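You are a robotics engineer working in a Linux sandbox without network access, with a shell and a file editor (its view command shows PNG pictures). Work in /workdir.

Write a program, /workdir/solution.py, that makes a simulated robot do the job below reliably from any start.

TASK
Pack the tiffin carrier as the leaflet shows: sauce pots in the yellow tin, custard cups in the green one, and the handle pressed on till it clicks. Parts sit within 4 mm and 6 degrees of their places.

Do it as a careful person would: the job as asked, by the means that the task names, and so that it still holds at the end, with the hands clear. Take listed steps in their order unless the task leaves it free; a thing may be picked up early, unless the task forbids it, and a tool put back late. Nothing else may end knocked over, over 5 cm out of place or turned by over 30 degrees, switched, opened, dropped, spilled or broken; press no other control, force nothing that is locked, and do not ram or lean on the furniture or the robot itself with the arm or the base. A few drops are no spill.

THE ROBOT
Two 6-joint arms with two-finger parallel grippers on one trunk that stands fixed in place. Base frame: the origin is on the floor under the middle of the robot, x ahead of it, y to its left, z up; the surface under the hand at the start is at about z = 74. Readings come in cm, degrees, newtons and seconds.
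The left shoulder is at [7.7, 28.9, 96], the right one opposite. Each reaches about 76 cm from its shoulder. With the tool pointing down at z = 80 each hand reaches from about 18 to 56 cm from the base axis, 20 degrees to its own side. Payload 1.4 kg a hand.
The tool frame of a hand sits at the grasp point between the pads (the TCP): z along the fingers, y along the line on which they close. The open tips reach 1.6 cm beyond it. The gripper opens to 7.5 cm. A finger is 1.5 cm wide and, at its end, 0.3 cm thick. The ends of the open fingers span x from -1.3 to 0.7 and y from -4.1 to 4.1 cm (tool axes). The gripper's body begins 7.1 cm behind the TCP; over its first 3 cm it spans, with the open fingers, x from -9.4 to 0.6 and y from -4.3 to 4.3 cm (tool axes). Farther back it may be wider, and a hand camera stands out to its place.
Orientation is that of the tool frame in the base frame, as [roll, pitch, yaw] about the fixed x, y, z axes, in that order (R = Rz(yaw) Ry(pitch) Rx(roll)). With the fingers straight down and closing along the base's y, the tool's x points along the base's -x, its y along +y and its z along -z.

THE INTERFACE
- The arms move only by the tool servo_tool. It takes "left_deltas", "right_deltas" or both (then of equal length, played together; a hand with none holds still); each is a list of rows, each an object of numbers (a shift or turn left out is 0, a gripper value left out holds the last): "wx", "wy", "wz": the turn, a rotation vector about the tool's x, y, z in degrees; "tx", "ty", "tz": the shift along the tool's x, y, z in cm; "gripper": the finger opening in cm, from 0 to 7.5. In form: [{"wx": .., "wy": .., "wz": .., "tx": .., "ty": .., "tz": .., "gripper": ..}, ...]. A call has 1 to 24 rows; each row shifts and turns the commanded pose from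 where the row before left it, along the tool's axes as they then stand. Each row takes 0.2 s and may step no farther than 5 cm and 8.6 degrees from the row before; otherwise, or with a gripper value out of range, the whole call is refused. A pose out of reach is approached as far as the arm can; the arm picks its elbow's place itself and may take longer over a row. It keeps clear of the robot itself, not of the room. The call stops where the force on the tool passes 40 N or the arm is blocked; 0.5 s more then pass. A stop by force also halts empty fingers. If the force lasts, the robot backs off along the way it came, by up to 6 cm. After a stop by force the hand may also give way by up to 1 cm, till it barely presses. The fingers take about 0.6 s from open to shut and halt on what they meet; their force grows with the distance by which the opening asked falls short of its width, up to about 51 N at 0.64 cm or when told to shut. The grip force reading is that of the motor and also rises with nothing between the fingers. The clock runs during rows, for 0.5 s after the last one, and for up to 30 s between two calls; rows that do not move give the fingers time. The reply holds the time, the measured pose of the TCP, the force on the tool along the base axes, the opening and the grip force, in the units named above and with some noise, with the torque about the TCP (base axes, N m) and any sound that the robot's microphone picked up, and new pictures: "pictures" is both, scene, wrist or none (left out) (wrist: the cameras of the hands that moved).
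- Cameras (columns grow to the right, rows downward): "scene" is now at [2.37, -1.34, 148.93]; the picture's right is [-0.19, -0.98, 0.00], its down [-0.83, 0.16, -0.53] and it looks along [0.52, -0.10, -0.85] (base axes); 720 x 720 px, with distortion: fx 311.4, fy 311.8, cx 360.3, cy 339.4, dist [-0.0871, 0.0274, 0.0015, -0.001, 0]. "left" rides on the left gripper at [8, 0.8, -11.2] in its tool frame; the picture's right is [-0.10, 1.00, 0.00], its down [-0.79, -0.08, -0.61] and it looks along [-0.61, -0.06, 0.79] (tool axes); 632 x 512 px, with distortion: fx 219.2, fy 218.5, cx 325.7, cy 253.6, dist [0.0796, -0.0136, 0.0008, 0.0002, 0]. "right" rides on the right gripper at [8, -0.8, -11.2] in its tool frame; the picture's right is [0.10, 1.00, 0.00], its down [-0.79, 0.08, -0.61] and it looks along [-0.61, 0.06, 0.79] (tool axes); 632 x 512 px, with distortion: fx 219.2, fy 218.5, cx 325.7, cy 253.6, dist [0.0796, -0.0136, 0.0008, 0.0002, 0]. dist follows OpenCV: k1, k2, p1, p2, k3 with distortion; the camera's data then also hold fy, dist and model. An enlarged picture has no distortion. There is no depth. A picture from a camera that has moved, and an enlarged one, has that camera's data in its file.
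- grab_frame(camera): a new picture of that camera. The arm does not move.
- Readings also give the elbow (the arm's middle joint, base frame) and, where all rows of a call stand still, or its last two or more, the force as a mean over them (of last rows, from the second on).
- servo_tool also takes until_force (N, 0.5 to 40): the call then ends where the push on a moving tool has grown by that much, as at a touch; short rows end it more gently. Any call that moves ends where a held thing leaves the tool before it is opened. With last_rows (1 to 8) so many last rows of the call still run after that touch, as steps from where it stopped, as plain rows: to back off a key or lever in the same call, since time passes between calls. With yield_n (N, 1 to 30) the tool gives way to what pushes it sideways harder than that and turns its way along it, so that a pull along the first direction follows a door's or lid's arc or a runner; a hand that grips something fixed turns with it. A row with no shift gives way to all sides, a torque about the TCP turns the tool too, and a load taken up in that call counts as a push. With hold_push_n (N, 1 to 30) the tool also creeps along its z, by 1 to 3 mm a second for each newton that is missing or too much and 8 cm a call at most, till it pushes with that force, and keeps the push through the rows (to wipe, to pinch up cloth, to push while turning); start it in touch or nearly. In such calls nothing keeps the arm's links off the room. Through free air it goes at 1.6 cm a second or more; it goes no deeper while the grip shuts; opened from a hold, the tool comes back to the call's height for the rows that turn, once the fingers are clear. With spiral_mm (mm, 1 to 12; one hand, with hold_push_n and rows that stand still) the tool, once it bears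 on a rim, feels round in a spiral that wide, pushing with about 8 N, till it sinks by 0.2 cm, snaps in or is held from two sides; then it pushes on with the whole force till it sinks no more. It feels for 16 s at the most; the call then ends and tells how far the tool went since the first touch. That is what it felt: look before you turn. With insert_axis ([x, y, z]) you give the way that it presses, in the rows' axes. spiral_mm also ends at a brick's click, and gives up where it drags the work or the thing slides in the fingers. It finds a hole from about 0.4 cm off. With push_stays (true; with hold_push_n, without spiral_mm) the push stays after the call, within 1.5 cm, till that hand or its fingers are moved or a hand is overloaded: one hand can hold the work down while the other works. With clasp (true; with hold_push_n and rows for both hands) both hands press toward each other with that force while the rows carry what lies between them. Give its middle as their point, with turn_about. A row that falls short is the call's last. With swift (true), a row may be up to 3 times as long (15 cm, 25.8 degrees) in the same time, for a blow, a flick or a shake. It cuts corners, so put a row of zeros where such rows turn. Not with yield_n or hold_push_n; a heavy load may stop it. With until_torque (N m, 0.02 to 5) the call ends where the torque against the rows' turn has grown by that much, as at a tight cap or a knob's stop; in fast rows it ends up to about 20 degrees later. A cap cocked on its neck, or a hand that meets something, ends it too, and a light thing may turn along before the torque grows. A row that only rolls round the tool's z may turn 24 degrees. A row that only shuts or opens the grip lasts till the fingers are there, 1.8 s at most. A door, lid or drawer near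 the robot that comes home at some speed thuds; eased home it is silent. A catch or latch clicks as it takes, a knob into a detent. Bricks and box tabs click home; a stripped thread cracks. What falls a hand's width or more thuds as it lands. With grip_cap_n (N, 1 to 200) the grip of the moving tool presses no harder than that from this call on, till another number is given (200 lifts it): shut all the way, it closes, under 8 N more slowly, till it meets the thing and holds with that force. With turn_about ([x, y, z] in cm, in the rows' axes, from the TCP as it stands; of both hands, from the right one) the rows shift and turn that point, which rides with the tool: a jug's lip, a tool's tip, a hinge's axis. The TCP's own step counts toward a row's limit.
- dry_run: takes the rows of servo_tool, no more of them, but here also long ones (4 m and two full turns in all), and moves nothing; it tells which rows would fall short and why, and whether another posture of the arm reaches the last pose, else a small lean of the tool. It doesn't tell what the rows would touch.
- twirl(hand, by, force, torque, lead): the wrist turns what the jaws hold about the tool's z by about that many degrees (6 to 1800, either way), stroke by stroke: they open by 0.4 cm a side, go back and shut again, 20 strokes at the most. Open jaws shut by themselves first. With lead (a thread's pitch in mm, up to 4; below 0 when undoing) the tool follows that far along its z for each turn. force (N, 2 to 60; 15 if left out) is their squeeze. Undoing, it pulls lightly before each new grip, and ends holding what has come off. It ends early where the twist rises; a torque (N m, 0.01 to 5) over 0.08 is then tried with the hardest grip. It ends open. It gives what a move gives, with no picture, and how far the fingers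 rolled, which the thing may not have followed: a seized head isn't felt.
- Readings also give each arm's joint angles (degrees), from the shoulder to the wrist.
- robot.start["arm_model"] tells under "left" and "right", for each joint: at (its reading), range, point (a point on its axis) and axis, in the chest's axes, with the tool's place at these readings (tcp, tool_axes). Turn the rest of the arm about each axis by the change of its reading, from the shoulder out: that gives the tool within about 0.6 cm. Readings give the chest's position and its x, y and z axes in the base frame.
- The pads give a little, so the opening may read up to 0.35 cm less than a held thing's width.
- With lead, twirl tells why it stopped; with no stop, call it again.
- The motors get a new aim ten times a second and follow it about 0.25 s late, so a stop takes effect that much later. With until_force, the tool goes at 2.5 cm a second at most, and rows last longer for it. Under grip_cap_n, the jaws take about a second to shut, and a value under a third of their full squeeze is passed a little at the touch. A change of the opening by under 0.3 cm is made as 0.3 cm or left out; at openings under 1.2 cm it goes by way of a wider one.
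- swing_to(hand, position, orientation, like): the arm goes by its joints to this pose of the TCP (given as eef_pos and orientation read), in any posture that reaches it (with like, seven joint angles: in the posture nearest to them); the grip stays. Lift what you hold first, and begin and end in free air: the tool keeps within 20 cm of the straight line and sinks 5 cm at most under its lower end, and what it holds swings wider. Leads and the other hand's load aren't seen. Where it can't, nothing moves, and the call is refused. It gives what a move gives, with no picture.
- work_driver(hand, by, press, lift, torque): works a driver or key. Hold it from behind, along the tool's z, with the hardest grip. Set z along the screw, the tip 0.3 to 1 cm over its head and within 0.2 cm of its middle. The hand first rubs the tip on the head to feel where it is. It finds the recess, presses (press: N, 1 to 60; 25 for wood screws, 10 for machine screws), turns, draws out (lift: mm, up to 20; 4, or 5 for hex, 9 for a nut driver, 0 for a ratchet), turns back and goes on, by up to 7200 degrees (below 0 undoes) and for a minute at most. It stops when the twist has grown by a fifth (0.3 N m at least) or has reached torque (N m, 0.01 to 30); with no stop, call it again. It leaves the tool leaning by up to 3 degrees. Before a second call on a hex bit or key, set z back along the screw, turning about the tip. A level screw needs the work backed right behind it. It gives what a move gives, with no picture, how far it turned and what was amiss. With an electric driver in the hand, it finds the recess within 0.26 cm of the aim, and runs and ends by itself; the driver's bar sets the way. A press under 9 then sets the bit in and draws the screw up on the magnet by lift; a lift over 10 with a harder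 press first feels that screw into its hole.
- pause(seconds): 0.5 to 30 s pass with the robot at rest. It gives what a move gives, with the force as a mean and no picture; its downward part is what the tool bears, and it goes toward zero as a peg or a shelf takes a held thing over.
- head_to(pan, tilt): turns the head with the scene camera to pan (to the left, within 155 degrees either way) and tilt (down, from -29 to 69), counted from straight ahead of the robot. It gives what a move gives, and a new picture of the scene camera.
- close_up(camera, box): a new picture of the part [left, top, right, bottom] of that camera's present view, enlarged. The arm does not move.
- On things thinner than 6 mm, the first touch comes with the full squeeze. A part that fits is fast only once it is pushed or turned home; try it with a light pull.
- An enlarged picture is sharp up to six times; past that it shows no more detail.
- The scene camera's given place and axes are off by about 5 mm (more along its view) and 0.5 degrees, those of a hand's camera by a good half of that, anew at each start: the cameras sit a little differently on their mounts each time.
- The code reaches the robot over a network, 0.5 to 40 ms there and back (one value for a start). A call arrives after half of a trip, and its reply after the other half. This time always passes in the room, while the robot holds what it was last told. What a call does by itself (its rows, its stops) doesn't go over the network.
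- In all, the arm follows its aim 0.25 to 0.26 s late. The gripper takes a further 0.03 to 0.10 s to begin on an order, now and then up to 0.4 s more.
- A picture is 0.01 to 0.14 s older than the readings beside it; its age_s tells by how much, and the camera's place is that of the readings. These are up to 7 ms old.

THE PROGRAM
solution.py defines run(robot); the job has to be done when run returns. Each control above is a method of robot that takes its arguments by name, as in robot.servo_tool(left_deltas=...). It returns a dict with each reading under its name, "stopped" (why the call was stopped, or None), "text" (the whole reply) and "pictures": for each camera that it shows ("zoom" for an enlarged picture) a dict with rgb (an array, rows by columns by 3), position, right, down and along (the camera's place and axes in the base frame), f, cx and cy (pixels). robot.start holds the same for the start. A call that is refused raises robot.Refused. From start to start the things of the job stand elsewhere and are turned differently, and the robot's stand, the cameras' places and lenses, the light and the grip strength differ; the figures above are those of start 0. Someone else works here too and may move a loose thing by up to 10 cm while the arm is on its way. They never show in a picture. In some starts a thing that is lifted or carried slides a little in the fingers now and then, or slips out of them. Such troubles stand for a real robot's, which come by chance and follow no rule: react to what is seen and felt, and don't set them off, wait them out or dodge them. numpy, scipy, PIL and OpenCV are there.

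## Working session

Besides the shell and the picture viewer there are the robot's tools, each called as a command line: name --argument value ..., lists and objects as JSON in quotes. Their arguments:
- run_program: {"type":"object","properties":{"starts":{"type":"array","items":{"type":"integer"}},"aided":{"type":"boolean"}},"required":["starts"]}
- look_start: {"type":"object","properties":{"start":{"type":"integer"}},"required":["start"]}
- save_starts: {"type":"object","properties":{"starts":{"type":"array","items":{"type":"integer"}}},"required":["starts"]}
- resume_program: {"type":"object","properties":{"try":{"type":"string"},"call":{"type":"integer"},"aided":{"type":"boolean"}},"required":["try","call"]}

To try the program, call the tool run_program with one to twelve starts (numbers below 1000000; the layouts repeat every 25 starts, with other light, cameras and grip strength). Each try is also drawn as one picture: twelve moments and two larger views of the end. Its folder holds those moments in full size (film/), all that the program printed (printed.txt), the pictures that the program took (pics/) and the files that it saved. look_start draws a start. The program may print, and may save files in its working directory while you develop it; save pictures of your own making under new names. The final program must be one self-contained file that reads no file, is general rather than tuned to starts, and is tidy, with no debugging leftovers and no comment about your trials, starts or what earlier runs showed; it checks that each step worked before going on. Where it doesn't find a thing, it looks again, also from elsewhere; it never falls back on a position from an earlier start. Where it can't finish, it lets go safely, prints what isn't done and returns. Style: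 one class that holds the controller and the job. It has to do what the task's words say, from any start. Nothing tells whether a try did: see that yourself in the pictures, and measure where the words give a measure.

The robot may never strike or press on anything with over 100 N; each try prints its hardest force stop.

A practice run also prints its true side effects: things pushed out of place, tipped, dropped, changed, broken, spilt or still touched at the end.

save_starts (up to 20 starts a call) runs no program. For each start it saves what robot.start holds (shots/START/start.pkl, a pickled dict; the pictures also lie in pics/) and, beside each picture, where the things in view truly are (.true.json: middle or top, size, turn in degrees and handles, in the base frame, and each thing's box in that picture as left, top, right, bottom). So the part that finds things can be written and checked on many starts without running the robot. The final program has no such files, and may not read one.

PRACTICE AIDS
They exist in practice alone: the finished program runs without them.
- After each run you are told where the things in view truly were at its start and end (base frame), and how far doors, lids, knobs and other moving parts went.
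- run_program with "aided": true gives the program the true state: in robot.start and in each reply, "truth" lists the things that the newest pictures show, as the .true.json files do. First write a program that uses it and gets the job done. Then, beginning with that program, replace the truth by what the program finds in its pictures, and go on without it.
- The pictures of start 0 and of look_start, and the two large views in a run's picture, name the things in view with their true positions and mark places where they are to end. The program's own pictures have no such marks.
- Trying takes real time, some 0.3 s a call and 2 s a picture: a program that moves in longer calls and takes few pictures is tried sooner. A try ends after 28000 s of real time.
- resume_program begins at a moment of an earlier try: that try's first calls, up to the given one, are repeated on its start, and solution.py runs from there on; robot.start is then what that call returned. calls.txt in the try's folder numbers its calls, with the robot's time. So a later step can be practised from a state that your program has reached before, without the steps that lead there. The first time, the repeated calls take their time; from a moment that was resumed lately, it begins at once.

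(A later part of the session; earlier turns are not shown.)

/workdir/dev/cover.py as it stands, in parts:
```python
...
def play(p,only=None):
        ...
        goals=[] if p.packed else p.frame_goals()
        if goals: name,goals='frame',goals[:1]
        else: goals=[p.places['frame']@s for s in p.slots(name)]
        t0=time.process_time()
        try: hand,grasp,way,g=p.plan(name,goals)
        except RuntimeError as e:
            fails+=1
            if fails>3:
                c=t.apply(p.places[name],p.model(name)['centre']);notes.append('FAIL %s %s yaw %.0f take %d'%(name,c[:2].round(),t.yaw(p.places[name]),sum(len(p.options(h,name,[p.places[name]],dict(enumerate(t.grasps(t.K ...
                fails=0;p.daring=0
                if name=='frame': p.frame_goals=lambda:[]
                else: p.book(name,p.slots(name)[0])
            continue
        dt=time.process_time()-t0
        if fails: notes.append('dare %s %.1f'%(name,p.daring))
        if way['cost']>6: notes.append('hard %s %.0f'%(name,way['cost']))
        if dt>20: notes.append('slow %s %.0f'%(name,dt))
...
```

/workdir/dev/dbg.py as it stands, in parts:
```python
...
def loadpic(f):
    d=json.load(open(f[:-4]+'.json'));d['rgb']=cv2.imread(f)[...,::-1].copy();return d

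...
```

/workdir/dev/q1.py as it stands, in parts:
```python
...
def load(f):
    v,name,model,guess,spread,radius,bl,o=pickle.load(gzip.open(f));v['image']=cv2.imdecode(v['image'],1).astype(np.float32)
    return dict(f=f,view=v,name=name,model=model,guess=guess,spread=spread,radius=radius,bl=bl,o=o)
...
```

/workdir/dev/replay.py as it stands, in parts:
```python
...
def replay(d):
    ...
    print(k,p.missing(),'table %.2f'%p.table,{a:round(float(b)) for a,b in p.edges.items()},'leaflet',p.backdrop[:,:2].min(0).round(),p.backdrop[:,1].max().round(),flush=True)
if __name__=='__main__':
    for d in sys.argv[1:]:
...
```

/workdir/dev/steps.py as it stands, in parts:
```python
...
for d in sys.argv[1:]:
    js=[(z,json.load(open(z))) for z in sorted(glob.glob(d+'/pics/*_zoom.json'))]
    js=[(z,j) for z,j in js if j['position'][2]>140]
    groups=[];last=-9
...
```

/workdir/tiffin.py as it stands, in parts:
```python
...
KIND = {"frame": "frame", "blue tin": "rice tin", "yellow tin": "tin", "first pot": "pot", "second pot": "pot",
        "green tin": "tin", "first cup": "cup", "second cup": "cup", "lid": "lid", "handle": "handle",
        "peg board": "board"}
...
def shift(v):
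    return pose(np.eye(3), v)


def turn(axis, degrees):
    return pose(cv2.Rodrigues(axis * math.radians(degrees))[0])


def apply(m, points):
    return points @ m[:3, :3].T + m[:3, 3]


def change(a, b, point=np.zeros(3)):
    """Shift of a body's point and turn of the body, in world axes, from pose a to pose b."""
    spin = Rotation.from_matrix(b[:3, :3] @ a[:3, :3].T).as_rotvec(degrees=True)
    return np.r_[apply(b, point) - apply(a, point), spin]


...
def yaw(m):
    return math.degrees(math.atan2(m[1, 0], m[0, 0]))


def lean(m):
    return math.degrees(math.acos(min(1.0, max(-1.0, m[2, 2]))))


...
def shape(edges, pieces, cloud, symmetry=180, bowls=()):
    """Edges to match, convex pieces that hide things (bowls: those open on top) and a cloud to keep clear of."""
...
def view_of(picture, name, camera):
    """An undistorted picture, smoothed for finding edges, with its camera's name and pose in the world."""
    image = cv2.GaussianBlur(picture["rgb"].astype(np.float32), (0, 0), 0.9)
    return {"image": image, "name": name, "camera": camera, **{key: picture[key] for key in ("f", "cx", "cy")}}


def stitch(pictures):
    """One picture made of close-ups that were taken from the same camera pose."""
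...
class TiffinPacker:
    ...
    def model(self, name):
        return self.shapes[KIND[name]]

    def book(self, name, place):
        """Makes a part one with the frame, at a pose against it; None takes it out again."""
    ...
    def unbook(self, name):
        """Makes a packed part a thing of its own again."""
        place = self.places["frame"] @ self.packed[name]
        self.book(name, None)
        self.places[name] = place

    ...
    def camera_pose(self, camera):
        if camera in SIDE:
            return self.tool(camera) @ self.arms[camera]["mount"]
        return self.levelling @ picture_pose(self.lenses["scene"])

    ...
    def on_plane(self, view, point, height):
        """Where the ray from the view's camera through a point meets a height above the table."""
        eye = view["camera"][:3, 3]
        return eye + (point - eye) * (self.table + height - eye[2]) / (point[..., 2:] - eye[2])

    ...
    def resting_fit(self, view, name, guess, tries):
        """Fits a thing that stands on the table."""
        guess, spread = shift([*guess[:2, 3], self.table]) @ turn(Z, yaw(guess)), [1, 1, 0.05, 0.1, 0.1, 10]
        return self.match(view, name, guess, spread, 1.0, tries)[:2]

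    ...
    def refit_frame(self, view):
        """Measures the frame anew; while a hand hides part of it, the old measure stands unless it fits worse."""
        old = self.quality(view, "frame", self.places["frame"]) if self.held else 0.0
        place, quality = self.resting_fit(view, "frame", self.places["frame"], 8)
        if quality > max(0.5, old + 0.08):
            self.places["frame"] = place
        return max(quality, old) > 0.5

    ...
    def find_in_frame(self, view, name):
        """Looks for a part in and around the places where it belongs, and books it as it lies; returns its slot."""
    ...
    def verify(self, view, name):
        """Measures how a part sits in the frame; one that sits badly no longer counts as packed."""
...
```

```bash
cd /workdir; cat src/7_job.py
```

```text
    # ------------------------------------------------------------ handling the parts

    def look_poses(self, hand, point, heights):
        """Clear tool poses from which a hand's camera sees a point of the table."""
        way, cloud = point - shoulder(hand), self.cloud()
        heading = math.degrees(math.atan2(way[1], way[0]))
        for tilt, height in itertools.product((5, 20, 35), heights):
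            tool = shift(point) @ pinch(0, 0, 0, heading, tilt) @ shift(-height * Z)
            body = self.body(hand, self.arms[hand]["opening"])
            room = min(self.clearance(hand, body, tool, cloud), *self.room_gaps(body, tool))
            if self.strain(hand, tool) < 1.2 and room >= 3:
                yield tool

    def meet(self, hand):
        """Before a hand's first grasp, learns its errors from a look at a large part, from a safe height."""
        if self.arms[hand]["seen at"] is not None:
            return
        self.calibrate_camera(hand)
        large = [(norm(place[:3, 3] - shoulder(hand)) + 15 * (name not in TINS), name)
                 for name, place in self.standing() if name in (*TINS, "frame", "lid")]
        for _, name in sorted(large):
            tool = next(self.look_poses(hand, self.places[name][:3, 3], (15, 20, 26)), None)
            if tool is not None:
                self.travel(hand, tool, 3.0)
                if self.sight(hand, name, 4.0):
                    return
        raise RuntimeError(f"the {hand} hand's camera finds none of the parts")

    def search(self, name):
        """Looks with the hands' cameras for a thing that the scene camera does not see, first behind the frame."""
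        spots = [np.array([x, y, self.table]) for x in (56, 34) for y in (-22, 2, -46, 26)]
        if "frame" in self.places:
            spots.insert(0, self.places["frame"][:3, 3] + 11 * X)
        for spot in spots:
            hand = "left" if spot[1] > 0 else "right"
            tool = next(self.look_poses(hand, spot, (26, 21, 16)), None)
            if tool is None:
                continue
            self.park("right" if hand == "left" else "left")
            self.meet(hand)
            self.travel(hand, tool, 3.0)
            self.detect(self.view(hand, spot + hoops(14, [0]), 1.0))
            if name in self.places:
                self.park(hand)
                return
        raise RuntimeError(f"the {name} is nowhere to be seen")

    def reach_for(self, hand, name, tool, way):
        """Puts the open fingers around a part, guided by the hand's camera."""
        back = way["back"]
        clear = self.depth(name, way["place"], tool, back)
        self.set_opening(hand, way["opening"])
        self.travel(hand, shift(back * (clear + 2.5)) @ tool)
        inside = self.at_frame(name, way["place"]) or self.exposure(hand, tool, name, way["place"]) < 0.5
        for distance, radius in ((clear + 0.5, 1.5), (0.4, 0.8)):
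            if not (self.sight(hand, name, radius) or inside and self.sight(hand, "frame", radius)):
                if not inside:
                    del self.places[name]
                raise RuntimeError(f"the {name} is not where it was")
            if radius > 1:
                self.settle(hand, shift(back * distance) @ tool, 0.25)
            else:
                self.go_straight(hand, shift(back * distance) @ tool, 0.6)
        self.sight(hand, name, 0.8)
        self.settle(hand, tool, 0.2)
        if norm(change(self.tool(hand), tool)[:3]) > 0.7:
            raise RuntimeError(f"the fingers do not come to rest around the {name}")

    def take(self, hand, name, grasp, way):
        """Grips a part, lifts it free and measures how it lies in the fingers."""
        place = way["place"]
        self.reach_for(hand, name, place @ grasp["tool"], way)
        self.sounds = ""
        hold = inv(self.tool(hand)) @ place
        self.held = {"hand": hand, "name": name, "grasp": grasp, "hold": hold, "measured": False}
        del self.places[name]
        self.servo(hand, [{"gripper": 0}, {}, {}], grip_cap_n=grasp["force"])
        self.arms[hand]["opening"] = self.reply[hand + "_opening"]
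        self.go_straight(hand, shift(Z * self.rise(name, place)) @ self.tool(hand), 0.5)
        self.check_hold()

    def frame_view(self):
        points = apply(self.places["frame"], self.model("frame")["cloud"])
        if self.held:
            points = np.vstack([points, apply(self.held_pose(), self.model(self.held["name"])["cloud"])])
        return self.view("scene", points, 1.5)

    def refit_frame(self, view):
        """Measures the frame anew; while a hand hides part of it, the old measure stands unless it fits worse."""
        old = self.quality(view, "frame", self.places["frame"]) if self.held else 0.0
        place, quality = self.resting_fit(view, "frame", self.places["frame"], 8)
        if quality > max(0.5, old + 0.08):
            self.places["frame"] = place
        return max(quality, old) > 0.5

    def locate(self):
        """Measures the held part against the frame with two cameras; returns whether the hand's one saw the frame."""
        hand, scene = self.held["hand"], self.frame_view()
        found = self.refit_frame(scene)
        self.check_hold()
        sighted = self.sight(hand, "frame", 0.8) or found and self.sight(hand, "frame", 2.0)
        if not (sighted or found):
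            raise RuntimeError("the frame is not where it was")
        self.sight_held(scene)
        return sighted

    def misses(self, slot):
        """The ways from both ends of the held part to where they are at a pose against the frame."""
        ends = np.outer((-0.8, 0.8), self.model(self.held["name"])["size"] * X) + Z * self.mouth()
        return apply(self.places["frame"] @ slot, ends) - apply(self.held_pose(), ends)

    def align(self, slot, tolerance):
        """Brings the held part to a pose against the frame."""
        hand, name = self.held["hand"], self.held["name"]
        for attempt in range(9):
            sure = self.locate() or name not in SEATS
            tool = self.places["frame"] @ slot @ inv(self.held["hold"])
            if gap(self.body(hand, self.arms[hand]["opening"]), tool, self.cloud()) < -0.2:
                raise RuntimeError(f"the {name} has slid too far in the fingers")
            if sure and norm(self.misses(slot) * [1, 1, 0.5], axis=1).max() < tolerance * (1 + attempt / 5):
                return
            self.settle(hand, tool, 0.7 * tolerance)
        raise RuntimeError(f"the {name} does not come into line with its place")

    def sink(self, goal):
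        """Lowers the held part to a pose, and on by as much as friction has held the arm back."""
        hand = self.held["hand"]
        self.go_straight(hand, goal @ inv(self.held["hold"]), 0.4)
        short = (self.held_pose() - goal)[2, 3]
        if short > 0.25:
            self.go_straight(hand, shift(-short * Z) @ self.tool(hand), 0.4)

    def wiggle(self, goal):
        """Lowers the held part to a pose; while it is caught, wiggles it with a growing push, then eases off."""
        hand, hold = self.held["hand"], self.held["hold"]
        lead, way = self.arms[hand]["aim"] - self.read_joints(hand), self.arms[hand]["way"]
        self.go_straight(hand, goal @ inv(hold), 0.4)
        for stroke in range(12):
            short = (self.held_pose() - goal)[2, 3]
            if short < 0.45:
                break
            step = np.r_[apply(turn(Z, 137 * stroke), 0.15 * X) + (short - 0.3) * Z, 1.5 * (-1) ** stroke * Z]
            self.go_straight(hand, changed(goal, step) @ inv(hold), 0.15)
        if stroke:
            self.aim(hand, np.linspace(self.arms[hand]["aim"], self.read_joints(hand) + lead, 4)[1:])
            self.arms[hand]["way"] = way

    def thread(self, slot):
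        """Starts a held tin or the handle on the rods' tips; where it stays caught, lifts it and aims anew."""
        hand, name = self.held["hand"], self.held["name"]
        height = ROD_TOP + 0.4 - self.mouth() - slot[2, 3]
        started = shift(Z * max(height - 2, 0.1)) @ slot
        for _ in range(3):
            self.align(shift(Z * height) @ slot, 0.12)
            self.wiggle(self.places["frame"] @ started)
            self.locate()
            misses = self.misses(started)
            if norm(misses[:, :2], axis=1).max() < 0.55 and misses[:, 2].min() > -0.75:
                return
            self.go_straight(hand, shift(Z * (2.5 + misses[:, 2].max())) @ self.tool(hand), 0.5)
        raise RuntimeError(f"the {name} does not go onto the rods")

    def let_go(self, way):
        """Opens the fingers and draws them back."""
        hand, name, place = self.held["hand"], self.held["name"], self.held_pose()
        self.places[name], self.held = place, None
        self.set_opening(hand, way["opening"])
        tool = self.tool(hand)
        self.go_straight(hand, shift(way["back"] * (self.depth(name, place, tool, way["back"]) + 2)) @ tool, 0.6)

    def leave(self, goals):
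        """Sets the held part down at one of the goals, lets go and draws back."""
        hand, name = self.held["hand"], self.held["name"]
        grasp = dict(self.held["grasp"], tool=inv(self.held["hold"]))
        way = self.options(hand, name, goals, {0: grasp}).get(0)
        if way is None:
            raise RuntimeError(f"the {name} lies too askew in the fingers to be put in its place")
        goal = way["place"]
        rise = self.rise(name, goal)
        self.travel(hand, shift(Z * rise) @ goal @ grasp["tool"], 1.2 if name == "frame" else 2.5)
        if self.at_frame(name, goal):
            slot = inv(self.places["frame"]) @ goal
            self.align(shift(Z * rise) @ slot, 0.35)
            if name in (*TINS, "handle"):
                self.thread(slot)
            else:
                self.align(shift(Z * (0.9 if name == "lid" else 0.15)) @ slot, 0.12)
            if name in (*TINS, "lid"):
                self.sink(self.places["frame"] @ slot)
            elif name == "handle":  # rid of the weight, a narrowly opened hand would spring up and lift it off again
                self.push(hand, self.arms[hand]["aim"], np.zeros(3), -HANDLE_WEIGHT * Z)
                way["opening"] += 1
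            self.daring = 0.0
        else:
            with contextlib.suppress(RuntimeError):
                self.check_hold()
            self.settle(hand, shift(Z * 0.8) @ goal @ inv(self.held["hold"]), 0.25)
            self.sink(goal)
        self.let_go(way)

    def carry(self, name, goals):
        """Moves a part to one of the goals or, on its way there, to a free spot."""
        hand, grasp, way, goals = self.plan(name, goals)
        self.meet(hand)
        self.take(hand, name, grasp, way)
        self.leave(goals)

    def put_aside(self):
        """Sets the held part down on the nearest free spot of the table."""
        hand, name, here = self.held["hand"], self.held["name"], self.held_pose()
        if self.at_frame(name, here):
            self.go_straight(hand, shift(Z * self.rise(name, here)) @ self.tool(hand), 0.6)
        try:
            self.check_hold()
        except RuntimeError:
            if self.reply[hand + "_opening"] < 0.4 * self.held["grasp"]["width"]:
                self.held = None
                return
        spots = self.free_spots(name, lambda spot: norm(spot - here[:3, 3]) / 8)
        goals = [place for _, spot in spots[:24:4] for place in self.stances(name, spot, tipped(here))]
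        if name == "handle" and abs(self.held["hold"][2, 2]) > 0.7:
            goals = [shift(spot) @ turn(Z, angle) for _, spot in spots[:24:4] for angle in range(0, 180, 30)]
        self.leave(goals)

    def set_down(self):
        """The last resort for a held part: lowers it until it touches what is under it, and lets go."""
        hand, grasp = self.held["hand"], self.held["grasp"]
        height = apply(self.held_pose(), self.model(self.held["name"])["cloud"])[:, 2].min() - self.table
        with contextlib.suppress(RuntimeError):
            self.go_straight(hand, shift(-height * Z) @ self.tool(hand), 0.5, until_force=12)
        if self.held:
            self.let_go({"opening": grasp["width"] + 2 * grasp["play"], "back": Z})

    def press(self):
        """Grips the resting handle from above and presses it down, harder and harder, until it clicks."""
        self.unbook("handle")
        hand, grasp, way = self.pressing_grasp()
        self.meet(hand)
        self.reach_for(hand, "handle", way["place"] @ grasp["tool"], way)
        self.servo(hand, [{"gripper": 0}, {}, {}], grip_cap_n=grasp["force"])
        start, rest = self.tool(hand), self.arms[hand]["aim"]
        grip = apply(inv(start) @ way["place"], Z * GRIP_Z)
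        try:
            for force in np.arange(4, 31, 3):
                drift = change(start, self.tool(hand))[:2]
                if self.clicked() or norm(drift) > 1.0:
                    break
                self.push(hand, rest, grip, np.r_[-4 * drift, -force])
        finally:
            self.aim(hand, np.linspace(self.arms[hand]["aim"], rest, 7)[1:])
            self.set_opening(hand, way["opening"] + 1)
            self.go_straight(hand, shift(4 * way["back"]) @ self.tool(hand), 0.6)
        if not self.clicked():
            raise RuntimeError("the handle did not click")

    def clicked(self):
        return "snap" in self.sounds or "click" in self.sounds

    def clear_hands(self):
        for way_down in (self.put_aside, self.put_aside, self.set_down):
            if self.held:
                self.attempt(way_down)
        for hand in SIDE:
            self.park(hand)

    # ------------------------------------------------------------ the job

    def survey(self):
        """Brings the places of all things up to date; one that shows nowhere else is taken to be hidden."""
        for name, place in self.standing():
            if self.at_frame(name, place):
                self.book(name, inv(self.places["frame"]) @ place)
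        view, hidden_places = self.table_view(), {}
        for name, place in self.standing():
            if KIND[name] in HOLDER and lean(place) > 8:
                del self.places[name]
                continue
            found, quality = (self.lying_fit("scene", place) if name == "handle"
                              else self.resting_fit(view, name, place, 4))
            if quality > 0.55:
                self.places[name] = found
                continue
            del self.places[name]
            if name != "frame" or quality > 0.3:
                hidden_places[name] = place
        self.detect(view)
        self.places = {**hidden_places, **self.places}

    def find_in_frame(self, view, name):
        """Looks for a part in and around the places where it belongs, and books it as it lies; returns its slot."""
        frame, slots = self.places["frame"], self.slots(name)
        searches = [(slots, [0.5, 0.5, 0.04, 3, 3, 5], 1.0, 0.53), (slots, [1.5] * 3 + [12] * 3, 2.5, 0.6)]
        if name == "handle":
            toppled = [slots[0] @ shift(Z) @ turn(Z, angle) @ turn(X, roll) @ shift(-2.9 * Z)
                       for angle in range(-30, 31, 12) for roll in (-125, -95, 95, 125)]
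            searches.append((toppled, [1.5, 1.5, 0.7, 10, 10, 8], 4.0, 0.6))
        for guesses, spread, radius, enough in searches:
            place, quality, _ = max((self.match(view, name, frame @ guess, spread, radius) for guess in guesses),
                                    key=lambda found: found[1])
            if quality > enough and self.at_frame(name, place):
                self.book(name, inv(frame) @ place)
                return min(slots, key=lambda slot: norm((self.packed[name] - slot)[:3, 3]))
        return None

    def verify(self, view, name):
        """Measures how a part sits in the frame; one that sits badly no longer counts as packed."""
        self.unbook(name)
        self.refit_frame(view)
        slot = self.find_in_frame(view, name)
        if slot is None:
            del self.places[name]
            raise RuntimeError(f"the {name} is not in the carrier")
        found, tries = self.packed[name], [attempt[0] for attempt in self.attempts]
        offset = change(slot, found, self.model(name)["centre"])[:3]
        strict = name != "handle" and tries[-1:] == [name] and tries.count(name) <= 3
        most_offset = 0.27 if strict and name not in SEATS else 0.35
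        most_lean = 1.2 if strict and name in SEATS else 3.5
        if norm(offset) < most_offset and lean(found) < most_lean or name == "handle" and self.clicked():
            if name in TINS:
                self.book(name, shift(np.clip(offset, -LUG_PLAY, LUG_PLAY) * [1, 1, 0]) @ slot)
            else:
                self.book(name, shift(slot[:3, 3] + offset * [1, 1, 0]) @ turn(Z, yaw(found)))
        else:
            self.unbook(name)

    def inspect(self):
        """Checks the uppermost parts in the frame, and whether a lost part has fallen into it."""
        view = self.frame_view()
        for name in self.undone()[:1]:
            if name in self.missing() and any(attempt[0] == name for attempt in self.attempts):
                self.find_in_frame(view, name)
        top = STEPS[max([-1] + [STEPS.index(name) for name in self.packed])]
        for name in [name for name in self.packed if name == top or KIND[name] == KIND[top] in HOLDER]:
            self.verify(view, name)
        self.refit_frame(view)

    def prepare(self):
        """Takes both arms out of the way and levels the scene camera, which voids what was measured before."""
        self.reply = self.robot.head_to(pan=-12, tilt=58)
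        self.lenses["scene"] = self.reply["pictures"]["scene"]
        for hand in SIDE:
            tool = self.tool(hand)
            up = self.lift(hand, tool, max(0.0, self.table + 27 - tool[2, 3])) or [self.read_joints(hand)]
            self.follow(hand, up + self.sweep(hand, up[-1], PARKED))
        self.survey()
        self.level()
        self.places, self.backdrop = {}, np.zeros((0, 3))

    def explore(self):
        """Looks for every part before anything is moved, so that the arms know what to keep clear of."""
        self.survey()
        for name in ("frame", *STEPS):
            if name not in self.places:
                self.search(name)

    def undone(self):
        steps = [name for name in STEPS if name not in self.packed]
        return steps or ([] if self.clicked() else ["the handle's click"])

    def advance(self):
        """Looks at how things stand and does the next thing that is to be done."""
        self.clear_hands()
        self.survey()
        if "frame" not in self.places:
            self.search("frame")
        self.inspect()
        if "handle" in self.packed:
            if not self.clicked():
                self.press()
            return
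        name = self.undone()[0]
        if name not in self.places:
            self.search(name)
        goals = [] if self.packed or self.at_frame(name, self.places[name]) else self.frame_goals()
        if goals:
            self.carry("frame", goals[:1])
        elif KIND[name] in HOLDER and tipped(self.places[name]):
            self.carry(name, self.righting_goals(name))
        else:
            self.carry(name, [self.places["frame"] @ slot for slot in self.slots(name)])

    def attempt(self, step):
        """Whether a step went through."""
        try:
            step()
            return True
        except (RuntimeError, ValueError, LookupError, cv2.error, self.robot.Refused) as trouble:
            print(f"Trouble: {trouble}")
            return False

    def run(self):
        troubles, ready = [], self.attempt(self.prepare) or self.attempt(self.prepare)
        if ready:
            self.attempt(self.explore)
        for _ in range(70 if ready else 0):
            if not self.undone() or troubles.count(self.undone()[0]) > 10:
                break
            if not self.attempt(self.advance):
                troubles += self.undone()[:1]
        self.attempt(self.clear_hands)
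        print("Not done: " + ", ".join(self.undone()) if self.undone() else "The tiffin carrier is packed.")


def run(robot):
    TiffinPacker(robot).run()
```

```bash
cd /workdir; grep -n "def slot" -A28 src/6_planning.py; grep -n "LUG_PLAY\|^SEATS\|^HOLDER\|^STEPS\|^TINS" src/*.py; cat dev/st2.py
```

```text
3:    def slots(self, name):
4-        """The poses, against the frame, where a part belongs; pots and cups go half way with their tin's play."""
5-        if name == "lid":
6-            return [shift([*self.packed["green tin"][:2, 3], SEATS[name]])]
7-        if name in SEATS:
8-            return [shift(Z * SEATS[name])]
9-        middle = self.packed[HOLDER[KIND[name]]][:3, 3] * [0.5, 0.5, 1]
10-        slots = [shift(middle + [s * SLOT_X, 0, TIN_FLOOR]) for s in (-1, 1)]
11-        others = [*self.packed.values(), *(inv(self.places["frame"]) @ place for _, place in self.standing(name))]
12-        return [slot for slot in slots if all(norm((slot - other)[:3, 3]) > 1.5 for other in others)]
13-
14-    def stances(self, name, spot, tilt):
15-        """The poses in which a part may be left on a spot of the table, tipped by so much; the handle also flat."""
16-        if name == "handle":
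17-            rolls = ON_ITS_SIDE[name] + (tilt,) * bool(tilt > 95)
18-            return [resting(self.model(name), spot, angle, roll, X) for roll in rolls for angle in range(0, 360, 45)]
19-        if KIND[name] in HOLDER and tilt:
20-            return [resting(self.model(name), spot, angle, tilt) for angle in range(0, 360, 30 if tilt < 150 else 360)]
21-        step = 30 if len(self.model(name)["turns"]) == 2 else 180
22-        return [shift(spot) @ turn(Z, angle) for angle in range(0, 180, step)]
23-
24-    def at_frame(self, name, place):
25-        """Whether a part at this pose is on, in or over the frame."""
26-        return name != "frame" and "frame" in self.places and norm(
27-            apply(place, self.model(name)["centre"])[:2] - self.places["frame"][:2, 3]) < 5.0
28-
29-    def rise(self, name, place):
30-        """How far a part has to go straight up from a place before it is free."""
31-        if not self.at_frame(name, place):
src/1_geometry.py:31:TIN_FLOOR, TIN_RIM, LUG_BOTTOM, LUG_PLAY = 0.72, 5.0, 3.2, 0.15
src/1_geometry.py:34:SEATS = {"blue tin": 0.79, "yellow tin": 5.27, "green tin": 9.75, "lid": 14.12, "handle": 16.4}
src/1_geometry.py:42:STEPS = ("blue tin", "yellow tin", "first pot", "second pot", "green tin", "first cup", "second cup", "lid", "handle")
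src/1_geometry.py:43:HOLDER = {"pot": "yellow tin", "cup": "green tin"}
src/1_geometry.py:44:TINS = ("blue tin", "yellow tin", "green tin")
src/7_job.py:321:                self.book(name, shift(np.clip(offset, -LUG_PLAY, LUG_PLAY) * [1, 1, 0]) @ slot)
from dbg import *
import re,glob,collections,sys,gzip
rows=collections.defaultdict(list)
for d in sorted(sum([glob.glob('/workdir/runs/%s_start*'%a) for a in sys.argv[1:]],[])):
    ss=sorted(glob.glob(d+'/s[0-9]*.pkz'),key=lambda f:int(re.search(r'/s(\d+)_',f)[1]))
    if not ss: continue
    F=pickle.load(gzip.open(ss[-1]))[0]['places']['frame'];R=F[:2,:2]
    last={};allr=[]
    for l in open(d+'/log.txt'):
        m=re.search(r'(NOT PACKED|PACKED) (.*?) \[(.*?)\] lean ([\d.]+) true (.*)',l)
        if not m or not m[5].strip(): continue
        tr=eval(m[5])
        if tr: last[m[2]]=(np.array(m[3].split(),float)[:2],[np.array(x[0][:2]) for x in tr])
    # sign of the frame
    def cost(s): return sum(min(np.linalg.norm(s*x-e) for x in xs) for e,xs in last.values())
    s=min((1,-1),key=cost);out=''
    for n,(e,xs) in last.items():
        x=min((s*x for x in xs),key=lambda x:np.linalg.norm(x-e));k=n.split()[-1]
        slot=np.array([np.sign(e[0])*2.65,0]) if k in('pot','cup') else np.zeros(2)
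        rows[k].append(np.r_[R@(e-x),R@(x-slot),R@(e-slot)]);out+=' %s%s'%(k[0],(R@(e-x)).round(2))
    print(d[-11:],re.sub(r' +',' ',out).replace('[ ','['))
for k,r in rows.items():
    r=np.array(r);print(k,len(r),'meas-true mean',r[:,:2].mean(0),'sd',r[:,:2].std(0),'| true mean',r[:,2:4].mean(0),'sd',r[:,2:4].std(0),'| meas mean',r[:,4:].mean(0),'sd',r[:,4:].std(0))
```

```bash
cd /workdir; cat src/5_seeing.py; cat dev/dbg.py
```

```text
    # ------------------------------------------------------------ looking

    def close_up(self, camera, box):
        return self.robot.close_up(camera=camera, box=[int(edge) for edge in box])["pictures"]["zoom"]

    def camera_pose(self, camera):
        if camera in SIDE:
            return self.tool(camera) @ self.arms[camera]["mount"]
        return self.levelling @ picture_pose(self.lenses["scene"])

    def view(self, camera, points, margin):
        """A close-up that shows these world points and a margin around them."""
        lens, place = self.lenses[camera], self.camera_pose(camera)
        seen = apply(inv(place), points)
        size = np.array(lens["rgb"].shape[1::-1])
        uv = np.clip(pixels(lens, np.c_[np.clip(seen[:, :2] / seen[:, 2:], -1.4, 1.4), np.ones(len(seen))]), 0, size)
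        span = uv.max(0) - uv.min(0) + 2 * margin * lens["f"] / np.median(seen[:, 2])
        half = size * np.clip((span / size).max(), 1 / 4 if camera in SIDE else 1 / 6, 0.95) / 2
        middle = np.clip((uv.min(0) + uv.max(0)) / 2, half, size - half)
        return view_of(self.close_up(camera, np.r_[middle - half, middle + half]), camera, place)

    def table_view(self):
        """The whole table as the scene camera sees it."""
        corners = [[x, y, self.table + z] for x, z in ((19, 0), (74, 8), (55, 22)) for y in (-68, -10, 52)]
        uv = pixels(self.lenses["scene"], apply(inv(self.camera_pose("scene")), np.array(corners)))
        size = self.lenses["scene"]["rgb"].shape[1]
        low, high = np.maximum(uv.min(0), 0), np.minimum(uv.max(0), size - 1)
        side = int(high[1] - low[1])
        lefts = np.linspace(low[0], high[0] - side, math.ceil((high[0] - low[0]) / side))
        pictures = [self.close_up("scene", [left, low[1], left + side, low[1] + side]) for left in lefts]
        return view_of(stitch(pictures), "scene", self.camera_pose("scene"))

    def blockers(self, name):
        """Whatever may hide the named thing."""
        found = [(self.body(hand, self.reply[hand + "_opening"]), self.tool(hand)) for hand in SIDE]
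        found += [(self.shapes["link"], link) for hand in SIDE for link in link_poses(hand, self.read_joints(hand))]
        found += [(self.model(other), place) for other, place in self.standing(name)]
        if self.held and self.held["name"] != name:
            found.append((self.model(self.held["name"]), self.held_pose()))
        return found

    def exposure(self, hand, tool, name, place):
        """The share of a part's upper half that a hand's camera, at a tool pose, sees past the other things."""
        model, eye = self.model(name), (tool @ self.arms[hand]["mount"])[:3, 3]
        points = apply(place, model["cloud"][::len(model["cloud"]) // 24])
        points = points[points[:, 2] > apply(place, model["centre"])[2]]
        return np.mean(unhidden(eye, points, [(self.model(other), there) for other, there in self.standing(name)]))

    def held_pose(self):
        return self.tool(self.held["hand"]) @ self.held["hold"]

    def match(self, view, name, guess, spread, radius, tries=20):
        """The best fit of a thing within a radius of a guess: pose, quality and information."""
        return best_fit(view, self.model(name), guess, spread, radius, self.blockers(name), tries)

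    def quality(self, view, name, place):
        """How well a thing fits the view at just this pose."""
        return fit(view, self.model(name), place, [0.003] * 3 + [0.03] * 3, self.blockers(name), (3, 3))[1]

    def calibrate_camera(self, hand):
        """Finds how a hand's camera sits on its mount, from the outline of the fingers."""
        arm = self.arms[hand]
        for opening in (4.0, 6.0, 2.5):
            self.set_opening(hand, opening)
            fingers = finger_outline(self.reply[hand + "_opening"])
            view = view_of(self.close_up(hand, [205, 175, 445, 369]), hand, arm["mount"])
            start = slide(view, fingers, np.eye(4), 0.8)
            place, quality, _ = fit(view, fingers, np.eye(4), [0.3] * 3 + [0.2] * 3, start=start)
            if quality > 0.5:
                arm["mount"] = inv(place) @ arm["mount"]
                return

    def learn(self, hand, miss, information, point):
        """Updates a hand's joint errors from how far off it was seen to be at a world point (a Kalman step)."""
        arm, q = self.arms[hand], self.read_joints(hand)
        if arm["seen at"] is not None:
            moved = norm(q - arm["seen at"])
            drift = min(moved, 0.15) + min(0.012 * moved, 0.8)
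            arm["covariance"] = arm["covariance"] + np.diag([drift] * 6 + [drift / 6] * 3) ** 2
        arm["seen at"] = q
        jacobian = np.c_[self.jacobian(hand, apply(inv(self.tool(hand)), point)), np.eye(6, 3)]
        floor = np.diag([0.04] * 3 + [0.3] * 3) ** 2
        information = np.linalg.solve(np.eye(6) + information / 6 @ floor, information / 6)
        arm["covariance"] = inv(inv(arm["covariance"]) + jacobian.T @ information @ jacobian)
        arm["error"] = arm["error"] + arm["covariance"] @ jacobian.T @ information @ miss

    def sight(self, hand, name, radius, view=None):
        """Finds a standing thing with a hand's camera and learns from it where the hand truly is."""
        model, place = self.model(name), self.places[name]
        view = view or self.view(hand, apply(place, model["cloud"]), radius)
        seen, quality, information = self.match(view, name, place, [radius] * 3 + [2 * radius] * 3, radius)
        miss = change(seen, place, model["centre"])
        if quality < 0.5 or norm(miss[:3]) > 1.5 * radius:
            return False
        self.learn(hand, miss, information, apply(place, model["centre"]))
        return True

    def check_hold(self):
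        """Measures how the held part lies in the fingers; the old measure stands unless a new one fits better."""
        hand, name = self.held["hand"], self.held["name"]
        if self.exposure(hand, self.tool(hand), name, self.held_pose()) < 0.5:
            return
        view = self.view(hand, apply(self.held_pose(), self.model(name)["cloud"]), 2.0)
        seen = self.held_pose()
        quality = self.quality(view, name, seen) if self.held["measured"] else 0.0
        for enough, spread, radius in ((0.75, [0.7] * 3 + [5] * 3, 1.2), (0.6, [1.5] * 3 + [12] * 3, 2.5)):
            if quality < enough:
                slid = self.match(view, name, self.held_pose(), spread, radius)
                seen, quality = slid[:2] if slid[1] > quality + 0.08 else (seen, quality)
        if quality < 0.42:
            raise RuntimeError(f"the {name} does not lie in the fingers as it should")
        self.held.update(hold=inv(self.tool(hand)) @ seen, measured=True)

    def sight_held(self, view):
        """Finds the held part in a scene view and learns from it where the hand truly is."""
        name, expected = self.held["name"], self.held_pose()
        centre = self.model(name)["centre"]
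        seen, quality, information = self.match(view, name, expected, [0.7] * 3 + [2] * 3, 1.2)
        if quality > 0.55:
            self.learn(self.held["hand"], change(expected, seen, centre), information, apply(expected, centre))
        return quality > 0.55

    # ------------------------------------------------------------ surveying the table

    def on_plane(self, view, point, height):
        """Where the ray from the view's camera through a point meets a height above the table."""
        eye = view["camera"][:3, 3]
        return eye + (point - eye) * (self.table + height - eye[2]) / (point[..., 2:] - eye[2])

    def top_view(self, view):
        """The view laid out on the table's plane, with each pixel's colour against the table's."""
        grid = np.stack(np.meshgrid(np.arange(16, 82, CELL), np.arange(-80, 62, CELL), [self.table],
                                    indexing="ij"), -1)[:, :, 0]
        uv = pixels(view, apply(inv(view["camera"]), grid))
        shown = ((uv > 0) & (uv < view["image"].shape[1::-1])).all(-1)
        image = sample(view["image"], uv)
        middle = shown & (abs(grid[..., 0] - 46) < 16) & (abs(grid[..., 1] + 5) < 50)
        wood = np.median(image[middle if middle.any() else shown], axis=0)
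        return {"grid": grid, "image": image, "wood": wood, "tint": self.tint(image, wood), "shown": shown}

    @staticmethod
    def tint(rgb, wood):
        """Red over green, green over blue and brightness, as logarithms and against the table's."""
        ratio = np.log((rgb + 8) / (wood + 8))
        return np.stack([ratio[..., 0] - ratio[..., 1], ratio[..., 1] - ratio[..., 2], ratio.mean(-1)], -1)

    def unexplained(self, view, top):
        """The pixels of a top view that show none of the known things."""
        free = top["shown"].astype(np.uint8)
        for name, place in self.standing("peg board"):
            for piece in self.model(name)["pieces"]:
                cells = (self.on_plane(view, apply(place, piece), 0) - top["grid"][0, 0])[:, 1::-1] / CELL
                hull = cv2.convexHull(np.round(cells).astype(np.int32))
                cv2.fillConvexPoly(free, hull, 0)
                cv2.polylines(free, [hull], True, 0, 7)
        return free > 0

    def looks_like(self, view, top, name, place):
        """Whether the colour of a large round thing at a pose is that of the named one."""
        if name == "frame" and self.packed:
            return True
        height = 1.0 if name == "lid" else BASE_TOP
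        points = apply(place, hoops(5.52, (2, 3, 4)) if name in TINS else hoops(4, [height]))
        points = points[in_sight(view, points, [(self.model(name), place)] + self.blockers(name))]
        if len(points) < 5:
            return False
        rgb = sample(view["image"], pixels(view, apply(inv(view["camera"]), points))[None])[0]
        red, yellow, bright = np.median(self.tint(rgb, top["wood"]), axis=0)
        if name not in TINS:
            return red < -0.1 and bright > 0.2
        return name == ("yellow tin" if yellow > 0.27 and red > -0.3 else "green tin" if yellow > -0.12 else "blue tin")

    def resting_fit(self, view, name, guess, tries):
        """Fits a thing that stands on the table."""
        guess, spread = shift([*guess[:2, 3], self.table]) @ turn(Z, yaw(guess)), [1, 1, 0.05, 0.1, 0.1, 10]
        return self.match(view, name, guess, spread, 1.0, tries)[:2]

    def find_large(self, view, top, names):
        """Looks for the frame, the tins or the lid; a circle of their size in the top view may be a rim or a base."""
        tops = {"rice tin": 4.9, "tin": 4.9, "lid": 0.87}
        tops["frame"] = max([BASE_TOP] + [place[2, 3] + tops[KIND[name]] for name, place in self.packed.items()
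                                          if KIND[name] in tops])
        free = cv2.dilate(self.unexplained(view, top).astype(np.uint8), np.ones((15, 15), np.uint8))
        for cell in peaks(circle_score(top["image"], 5.53 / CELL) * free, 5.53 / CELL, 7):
            found = []
            for name, height in [(name, height) for name in names if name not in self.places
                                 for height in {tops[KIND[name]], BASE_TOP}]:
                guess = shift(self.on_plane(view, top["grid"][cell], height) - Z * height)
                if name != "lid":
                    guess = max((guess @ turn(Z, angle) for angle in range(0, 360 if self.packed else 180, 4)),
                                key=lambda place: agreement(view, self.model(name), place))
                place, quality = self.resting_fit(view, name, guess, 2)
                if quality > 0.62 and self.looks_like(view, top, name, place):
                    found.append((quality, name, place))
            if found:
                _, name, place = max(found, key=lambda entry: entry[0])
                self.places[name] = place

    def find_small(self, view, top, name):
        """Looks by its colour for a pot or cup, which may stand either way up or lie on its side."""
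        red, bright = top["tint"][..., 0], top["tint"][..., 2]
        colour = red > 0.15 if KIND[name] == "pot" else (red < -0.1) & (bright > 0.2) & ~self.wide_pale(view, top)
        colour = np.float32(colour & self.unexplained(view, top) & self.on_table(top))
        score = cv2.GaussianBlur(colour, (0, 0), 8) - cv2.GaussianBlur(colour, (0, 0), 24)
        ways = [(0, 0, 0.2), (0, 0, 1), (0, 180, 1)]
        ways += itertools.product(range(0, 360, 20), ON_ITS_SIDE[KIND[name]], [1])
        for cell in (cell for cell in peaks(score, 3 / CELL, 5) if score[cell] > 0.2):
            spot = self.on_plane(view, top["grid"][cell], 1.5) - 1.5 * Z
            near, least = self.view(view["name"], spot + hoops(3, (0, 3)), 1.5), 0.58
            for heading, tilt, slack in ways:
                guess, spread = resting(self.model(name), spot, heading, tilt), [1, 1, 0.05, slack, slack, 10]
                place, quality, _ = self.match(near, name, guess, spread, 1.0, 2 if tilt else 12)
                if quality - 0.05 * bool(tilt) > least:
                    self.places[name], least = place, quality - 0.05 * bool(tilt)
                if least > 0.8:
                    break
            if name in self.places:
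                return

    @staticmethod
    def templates(evidence, top, strokes, width, angles):
        """The likeliest poses on the table's plane of a figure, drawn in strokes of a width, in the evidence."""
        evidence, scores = cv2.resize(evidence.astype(np.float32), None, fx=0.5, fy=0.5), []
        for angle in angles:
            figure = np.zeros((81, 81), np.float32)
            for stroke in strokes:
                cells = apply(turn(Z, angle), np.c_[stroke, np.zeros(len(stroke))])[:, 1::-1] / 0.3 + 40
                cv2.polylines(figure, [np.round(cells).astype(np.int32)], False, 1, round(width / 0.3))
            figure = cv2.GaussianBlur(figure, (0, 0), 1) - cv2.GaussianBlur(figure, (0, 0), 3 + width)
            scores.append(cv2.filter2D(evidence, -1, figure, borderType=cv2.BORDER_CONSTANT))
        best = np.argmax(scores, axis=0)
        return [shift(top["grid"][2 * row, 2 * column]) @ turn(Z, angles[best[row, column]])
                for row, column in peaks(np.max(scores, axis=0), 20, 4)]

    def on_table(self, top):
        x, y = top["grid"][..., 0], top["grid"][..., 1]
        return (x > self.edges["near"] + 0.5) & (y > self.edges["right"] + 0.5) & (y < self.edges["left"])

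    def find_handle(self, view, top):
        """Looks for the handle by its bright metal, lying on its side, leaning or standing."""
        pale, bright = (cv2.morphologyEx(channel, cv2.MORPH_TOPHAT, np.ones((15, 15), np.uint8))
                        for channel in (-top["tint"][..., 0], top["tint"][..., 2]))
        metal = np.clip(pale - 0.05, 0, 0.2) * np.clip(bright - 0.1, 0, 0.5) * (top["tint"][..., 0] < -0.1)
        metal *= self.unexplained(view, top) & self.on_table(top) & ~self.wide_pale(view, top)
        strokes = [[(-7.7, 0), (7.7, 0)]] + [[(6.8 * s, 0), (6.8 * s, 1.3)] for s in (-1, 1)]
        strokes += [[(5.7 * s, 0), (5.7 * s, -2.8), (4.3 * s, -3.3)] for s in (-1, 1)]
        model, blockers, best = self.model("handle"), self.blockers("handle"), (None, 0.5)
        for spot in self.templates(metal, top, strokes, 0.6, range(0, 360, 5)):
            for flip, (roll, height) in itertools.product((0, 180), ((90, 1.0), (90, 1.8), (125, 2.8), (0, 2.0))):
                bar = pose(spot[:3, :3], self.on_plane(view, spot[:3, 3], height + 0.4) - 0.4 * Z)
                guess = bar @ turn(Z, flip) @ turn(X, roll) @ shift(-1.5 * Z)
                start = slide(view, model, guess, 1.2, blockers)
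                place, quality, _ = fit(view, model, guess, [1, 1, 0.5, 5, 5, 8], blockers, start=start)
                if quality > best[1] and not self.at_frame("handle", place):
                    best = place, quality
        if best[0] is not None:
            self.places["handle"] = self.lying_fit(view["name"], best[0])[0]

    def lying_fit(self, camera, guess):
        """Fits the handle in a close-up; it may lean on other things but cannot reach below the table."""
        model = self.model("handle")
        view = self.view(camera, apply(guess, model["cloud"]), 1.5)
        guesses = [changed(guess, np.r_[0, 0, 0, roll * guess[:3, 0]], model["centre"]) for roll in (0, -12, 12)]
        place, quality, _ = max((self.match(view, "handle", rolled, [1, 1, 0.3, 5, 5, 8], 1.0, 8)
                                 for rolled in guesses), key=lambda found: found[1])
        points = apply(place, model["cloud"])
        lowest = points[points[:, 2].argmin()]
        return shift(self.on_plane(view, lowest, max(lowest[2] - self.table, 0)) - lowest) @ place, quality

    def find_board(self, view, top):
        """Looks for the peg board, which is yellower and lighter than the table."""
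        evidence = np.clip(top["tint"][..., 1] + 0.4 * top["tint"][..., 2], -0.1, 0.4) * (top["tint"][..., 0] > -0.15)
        evidence *= self.unexplained(view, top) & self.on_table(top)
        found = [self.resting_fit(view, "peg board", pose(spot[:3, :3], self.on_plane(view, spot[:3, 3], 1) - Z), 4)
                 for spot in self.templates(evidence, top, [[(-6.5, 0), (6.5, 0)]], 4.5, range(0, 180, 5))]
        place, quality = max(found, key=lambda entry: entry[1])
        if quality > 0.62:
            self.places["peg board"] = place

    def wide_pale(self, view, top):
        """The pixels of wide pale surfaces that are none of the parts: the leaflet, the floor and the walls."""
        pale = (top["tint"][..., 0] < -0.15) & (top["tint"][..., 2] > 0.35) & self.unexplained(view, top)
        pale = cv2.morphologyEx(pale.astype(np.uint8), cv2.MORPH_CLOSE, np.ones((5, 5), np.uint8))
        _, labels, stats, _ = cv2.connectedComponentsWithStats(pale)
        wide = (stats[labels, cv2.CC_STAT_AREA] > 2500) & (labels > 0)
        return cv2.dilate(wide.astype(np.uint8), np.ones((5, 5))) > 0

    def find_room(self, view, top):
        """Finds the table's near and side edges, and the foot of the leaflet that stands behind the parts."""
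        xs, ys = top["grid"][:, 0, 0], top["grid"][0, :, 1]
        inside = np.array([place[:2, 3] for _, place in self.standing()] + [[35, -50], [35, 35]])
        low, high = inside.min(0) - 2, inside.max(0) + 2
        profiles = np.median(top["tint"][:, abs(ys + 10) < 55], axis=1), np.median(top["tint"][xs > 32], axis=0)
        x_steps, y_steps = (along[:-6][abs(tint[:-6] - tint[6:]) @ [2, 2, 1] > 0.25]
                            for along, tint in zip((xs, ys), profiles))
        self.edges = {"near": x_steps[x_steps < low[0]].max(initial=xs[0]),
                      "right": y_steps[y_steps < low[1]].max(initial=ys[0]),
                      "left": y_steps[y_steps > high[1]].min(initial=ys[-1])}
        pale = self.wide_pale(view, top) & (top["grid"][..., 0] > 55) & self.on_table(top)
        feet = np.array([top["grid"][pale[:, column].argmax(), column] for column in range(0, pale.shape[1], 7)
                         if pale[:, column].any()]).reshape(-1, 3)
        self.backdrop = np.vstack([feet + [0.3 * z, 0, z] for z in np.arange(0, 26, 1.5)])

    def level(self):
        """Takes the tilt out of the scene camera's pose and finds the table's height, from the standing parts."""
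        found = []
        for name in ("frame", *TINS):
            if name in self.places:
                view = self.view("scene", apply(self.places[name], self.model(name)["cloud"]), 1.0)
                place, quality, _ = self.match(view, name, self.places[name], [1.5] * 3 + [1] * 3, 1.0)
                if quality > 0.7:
                    found.append(place)
        if len(found) > 1:
            up = unit(np.median([place[:3, 2] for place in found], axis=0))
            eye = self.camera_pose("scene")[:3, 3]
            self.levelling = shift(eye) @ turn(np.cross(up, Z), math.degrees(1)) @ shift(-eye)
            self.table = np.median([(self.levelling @ place)[2, 3] for place in found])

    def detect(self, view):
        """Looks in a view for the things whose places are not known."""
        top = self.top_view(view)
        large = [name for name in self.missing() if name in ("frame", *TINS, "lid")]
        if large:
            self.find_large(view, top, large)
        if not len(self.backdrop):
            self.find_room(view, top)
        for name in self.missing():
            if KIND[name] in HOLDER:
                self.find_small(view, top, name)
        if "handle" in self.missing():
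            self.find_handle(view, top)
        if "peg board" in self.missing():
            self.find_board(view, top)

    def missing(self):
        return [name for name in KIND if name not in self.places and name not in self.packed]

import sys,pickle,time; sys.path.insert(0,'/workdir'); sys.path.insert(0,'/workdir/dev')
import tiffin as t, numpy as np, cv2
from vis import sheet
np.set_printoptions(precision=2,suppress=True,linewidth=200)
TRUE={'frame':'carrier frame','first pot':'sauce pot','second pot':'sauce pot','first cup':'custard cup','second cup':'custard cup','lid':'cream lid','handle':'carrier handle'}
def overlay(view,items,scale=1.0):
    im=cv2.resize(view['image'].clip(0,255).astype(np.uint8),None,fx=scale,fy=scale,interpolation=cv2.INTER_AREA if scale<1 else cv2.INTER_CUBIC)
    for model,place,bl,col in items:
        _,uv,_,_=t.outline(view,model,place,bl)
        for p in (uv+.5)*scale-.5: cv2.circle(im,(int(p[0]*8),int(p[1]*8)),7,col,-1,cv2.LINE_AA,3)
    return im
def versus(p,name,place,truth):
    c=t.apply(place,p.model(name)['centre']);g=[x for x in truth if x['name']==TRUE.get(name,name)]
    if not g: return '%s %s -'%(name,c.round(1))
    g=min(g,key=lambda x:np.linalg.norm(c-x['centre']))
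    return '%s %s'%(name,(c-g['centre']).round(1))+(' %.0f'%((t.yaw(place)-g['yaw']+90)%180-90) if len(p.model(name)['turns'])==2 else '')
import json
def loadpic(f):
    d=json.load(open(f[:-4]+'.json'));d['rgb']=cv2.imread(f)[...,::-1].copy();return d

def state(f):
    import gzip
    class R: start=pickle.load(open('/workdir/shots/4/start.pkl','rb'))
    p=t.TiffinPacker(R);d,extra=pickle.load(gzip.open(f));p.__dict__.update(d);p.book('none',None);return p,extra
```

```bash
cd /workdir; cat > dev/seats.py <<'E'
"""Re-measures, from an unaided run's own pictures, how each part sat against the frame (base axes, cm)."""
from dbg import *
from replay import replay
import glob,json,sys
from multiprocessing import Pool
def groups(d):
    js=[(z,json.load(open(z))) for z in sorted(glob.glob(d+'/pics/*_zoom.json'))]
    js=[(z,j) for z,j in js if j['position'][2]>140];gs=[];last=-9
    for z,j in js:
        n=int(z.split('/')[-1].split('_')[0])
        if j['f']<1000 and not (gs and gs[-1][-1][2]<1000 and n==last+1): gs.append([(n,z,j['f'])])
        elif gs and n==gs[-1][-1][0]+1: gs[-1].append((n,z,j['f']))
        last=n
    return gs
def one(d):
    p=replay(d);out=[];p.places={'frame':p.places['frame']};rec={}
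    for g in groups(d)[2:]:
        view=t.view_of(loadpic(g[-1][1].replace('.json','.png')),'scene',p.camera_pose('scene'))
        if not p.packed:
            tab=t.view_of(t.stitch([loadpic(x[1].replace('.json','.png')) for x in g if x[2]<1000]),'scene',p.camera_pose('scene'))
            old=p.places['frame'];pl,q=p.resting_fit(view,'frame',old,8)
            if q<0.5:
                c=view['camera'];mid=p.on_plane(view,t.apply(c,np.array([(view['image'].shape[1]/2-view['cx'])/view['f'],(view['image'].shape[0]/2-view['cy'])/view['f'],1])),8.)
                best=max((p.resting_fit(view,'frame',t.shift(mid+[dx,0,0])@t.turn(t.Z,a),2) for a in range(0,180,10) for dx in(-1,0,1)),key=lambda x:x[1]);pl,q=best
            p.places['frame']=pl
        top=[n for n in t.STEPS if n in p.packed][-1:]
        for name in top+[n for n in t.STEPS if n not in p.packed][:1]:
            keep=dict(p.packed),dict(p.places)
            p.unbook(name);p.refit_frame(view);slot=p.find_in_frame(view,name)
            if slot is None: p.packed,p.places=keep;continue
            F=p.places['frame'];found=p.packed[name];c=p.model(name)['centre']
            nominal=slot.copy();nominal[:2,3]=[np.sign(slot[0,3])*t.SLOT_X,0] if t.KIND[name] in t.HOLDER else 0
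            off=F[:3,:3]@t.change(nominal,found,c)[:3]
            if np.linalg.norm(off)>1.2: p.packed,p.places=keep;continue
            rec[name]=(off,t.lean(found))
            try: p.verify(view,name)
            except RuntimeError: pass
            if name not in p.packed: p.book(name,found)
    return d[-12:]+' yaw %.0f '%t.yaw(p.places['frame'])+' '.join('%s(%.2f,%.2f)'%(n.split()[-1][0] if 'tin' not in n else n[0].upper(),*o[:2]) for n,(o,l) in rec.items())+' | worst %.2f lean %.1f'%(max(np.linalg.norm(o) for n,(o,l) in rec.items() if n!='handle'),max(l for o,l in rec.values()))
def safe(d):
    try: return one(d)
    except Exception as e: return d+' '+repr(e)
if __name__=='__main__':
    with Pool(4) as P:
        for s in P.imap(safe,sys.argv[1:]): print(s,flush=True)
E
nproc; cd dev; OMP_NUM_THREADS=1 timeout 570 python3 seats.py ../runs/047_start* ../runs/046_start* 2>&1 | tail -30
```

```text
2
../runs/047_start200 KeyError('blue tin')
../runs/047_start202 KeyError('blue tin')
../runs/047_start203 KeyError('blue tin')
../runs/047_start206 KeyError('blue tin')
../runs/047_start207 KeyError('blue tin')
../runs/047_start209 KeyError('blue tin')
../runs/047_start211 KeyError('blue tin')
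../runs/047_start212 KeyError('blue tin')
../runs/047_start215 KeyError('blue tin')
../runs/047_start218 KeyError('blue tin')
../runs/047_start221 KeyError('blue tin')
../runs/047_start224 KeyError('blue tin')
../runs/046_start19 KeyError('blue tin')
../runs/046_start20 KeyError('blue tin')
../runs/046_start21 KeyError('blue tin')
../runs/046_start22 KeyError('blue tin')
../runs/046_start23 KeyError('blue tin')
../runs/046_start24 KeyError('blue tin')
```

```bash
cd /workdir; grep -n "def book" -A26 src/*.py | cut -d- -f3- | head -40
```

```text
src/4_motion.py:172:    def book(self, name, place):
        """Makes a part one with the frame, at a pose against it; None takes it out again."""
        self.packed = {key: value for key, value in {**self.packed, name: place}.items() if value is not None}
        self.places.pop(name, None)
        top = max([0] + [SEATS[key] for key in self.packed if key in SEATS])
        parts = [(self.model(key), value) if value[2, 3] > top - 0.5 or key == "lid"
                 else (self.shapes["covered tin"], value)
                 for key, value in self.packed.items() if key in SEATS or value[2, 3] > top]
        self.shapes["frame"] = assembly([(frame_shape(), np.eye(4))] + parts)

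    def unbook(self, name):
        """Makes a packed part a thing of its own again."""
        place = self.places["frame"] @ self.packed[name]
        self.book(name, None)
        self.places[name] = place

    def standing(self, *but):
        """Name and pose of every known thing that is not in a hand; what is packed counts as part of the frame."""
        return [(name, place) for name, place in self.places.items() if name not in but]

    def cloud(self, *but):
        return np.vstack([self.backdrop] + [apply(place, self.model(name)["cloud"])
                                            for name, place in self.standing(*but)])

    def body(self, hand, opening):
        key = hand, round(opening, 1)
        if key not in self.bodies:
```

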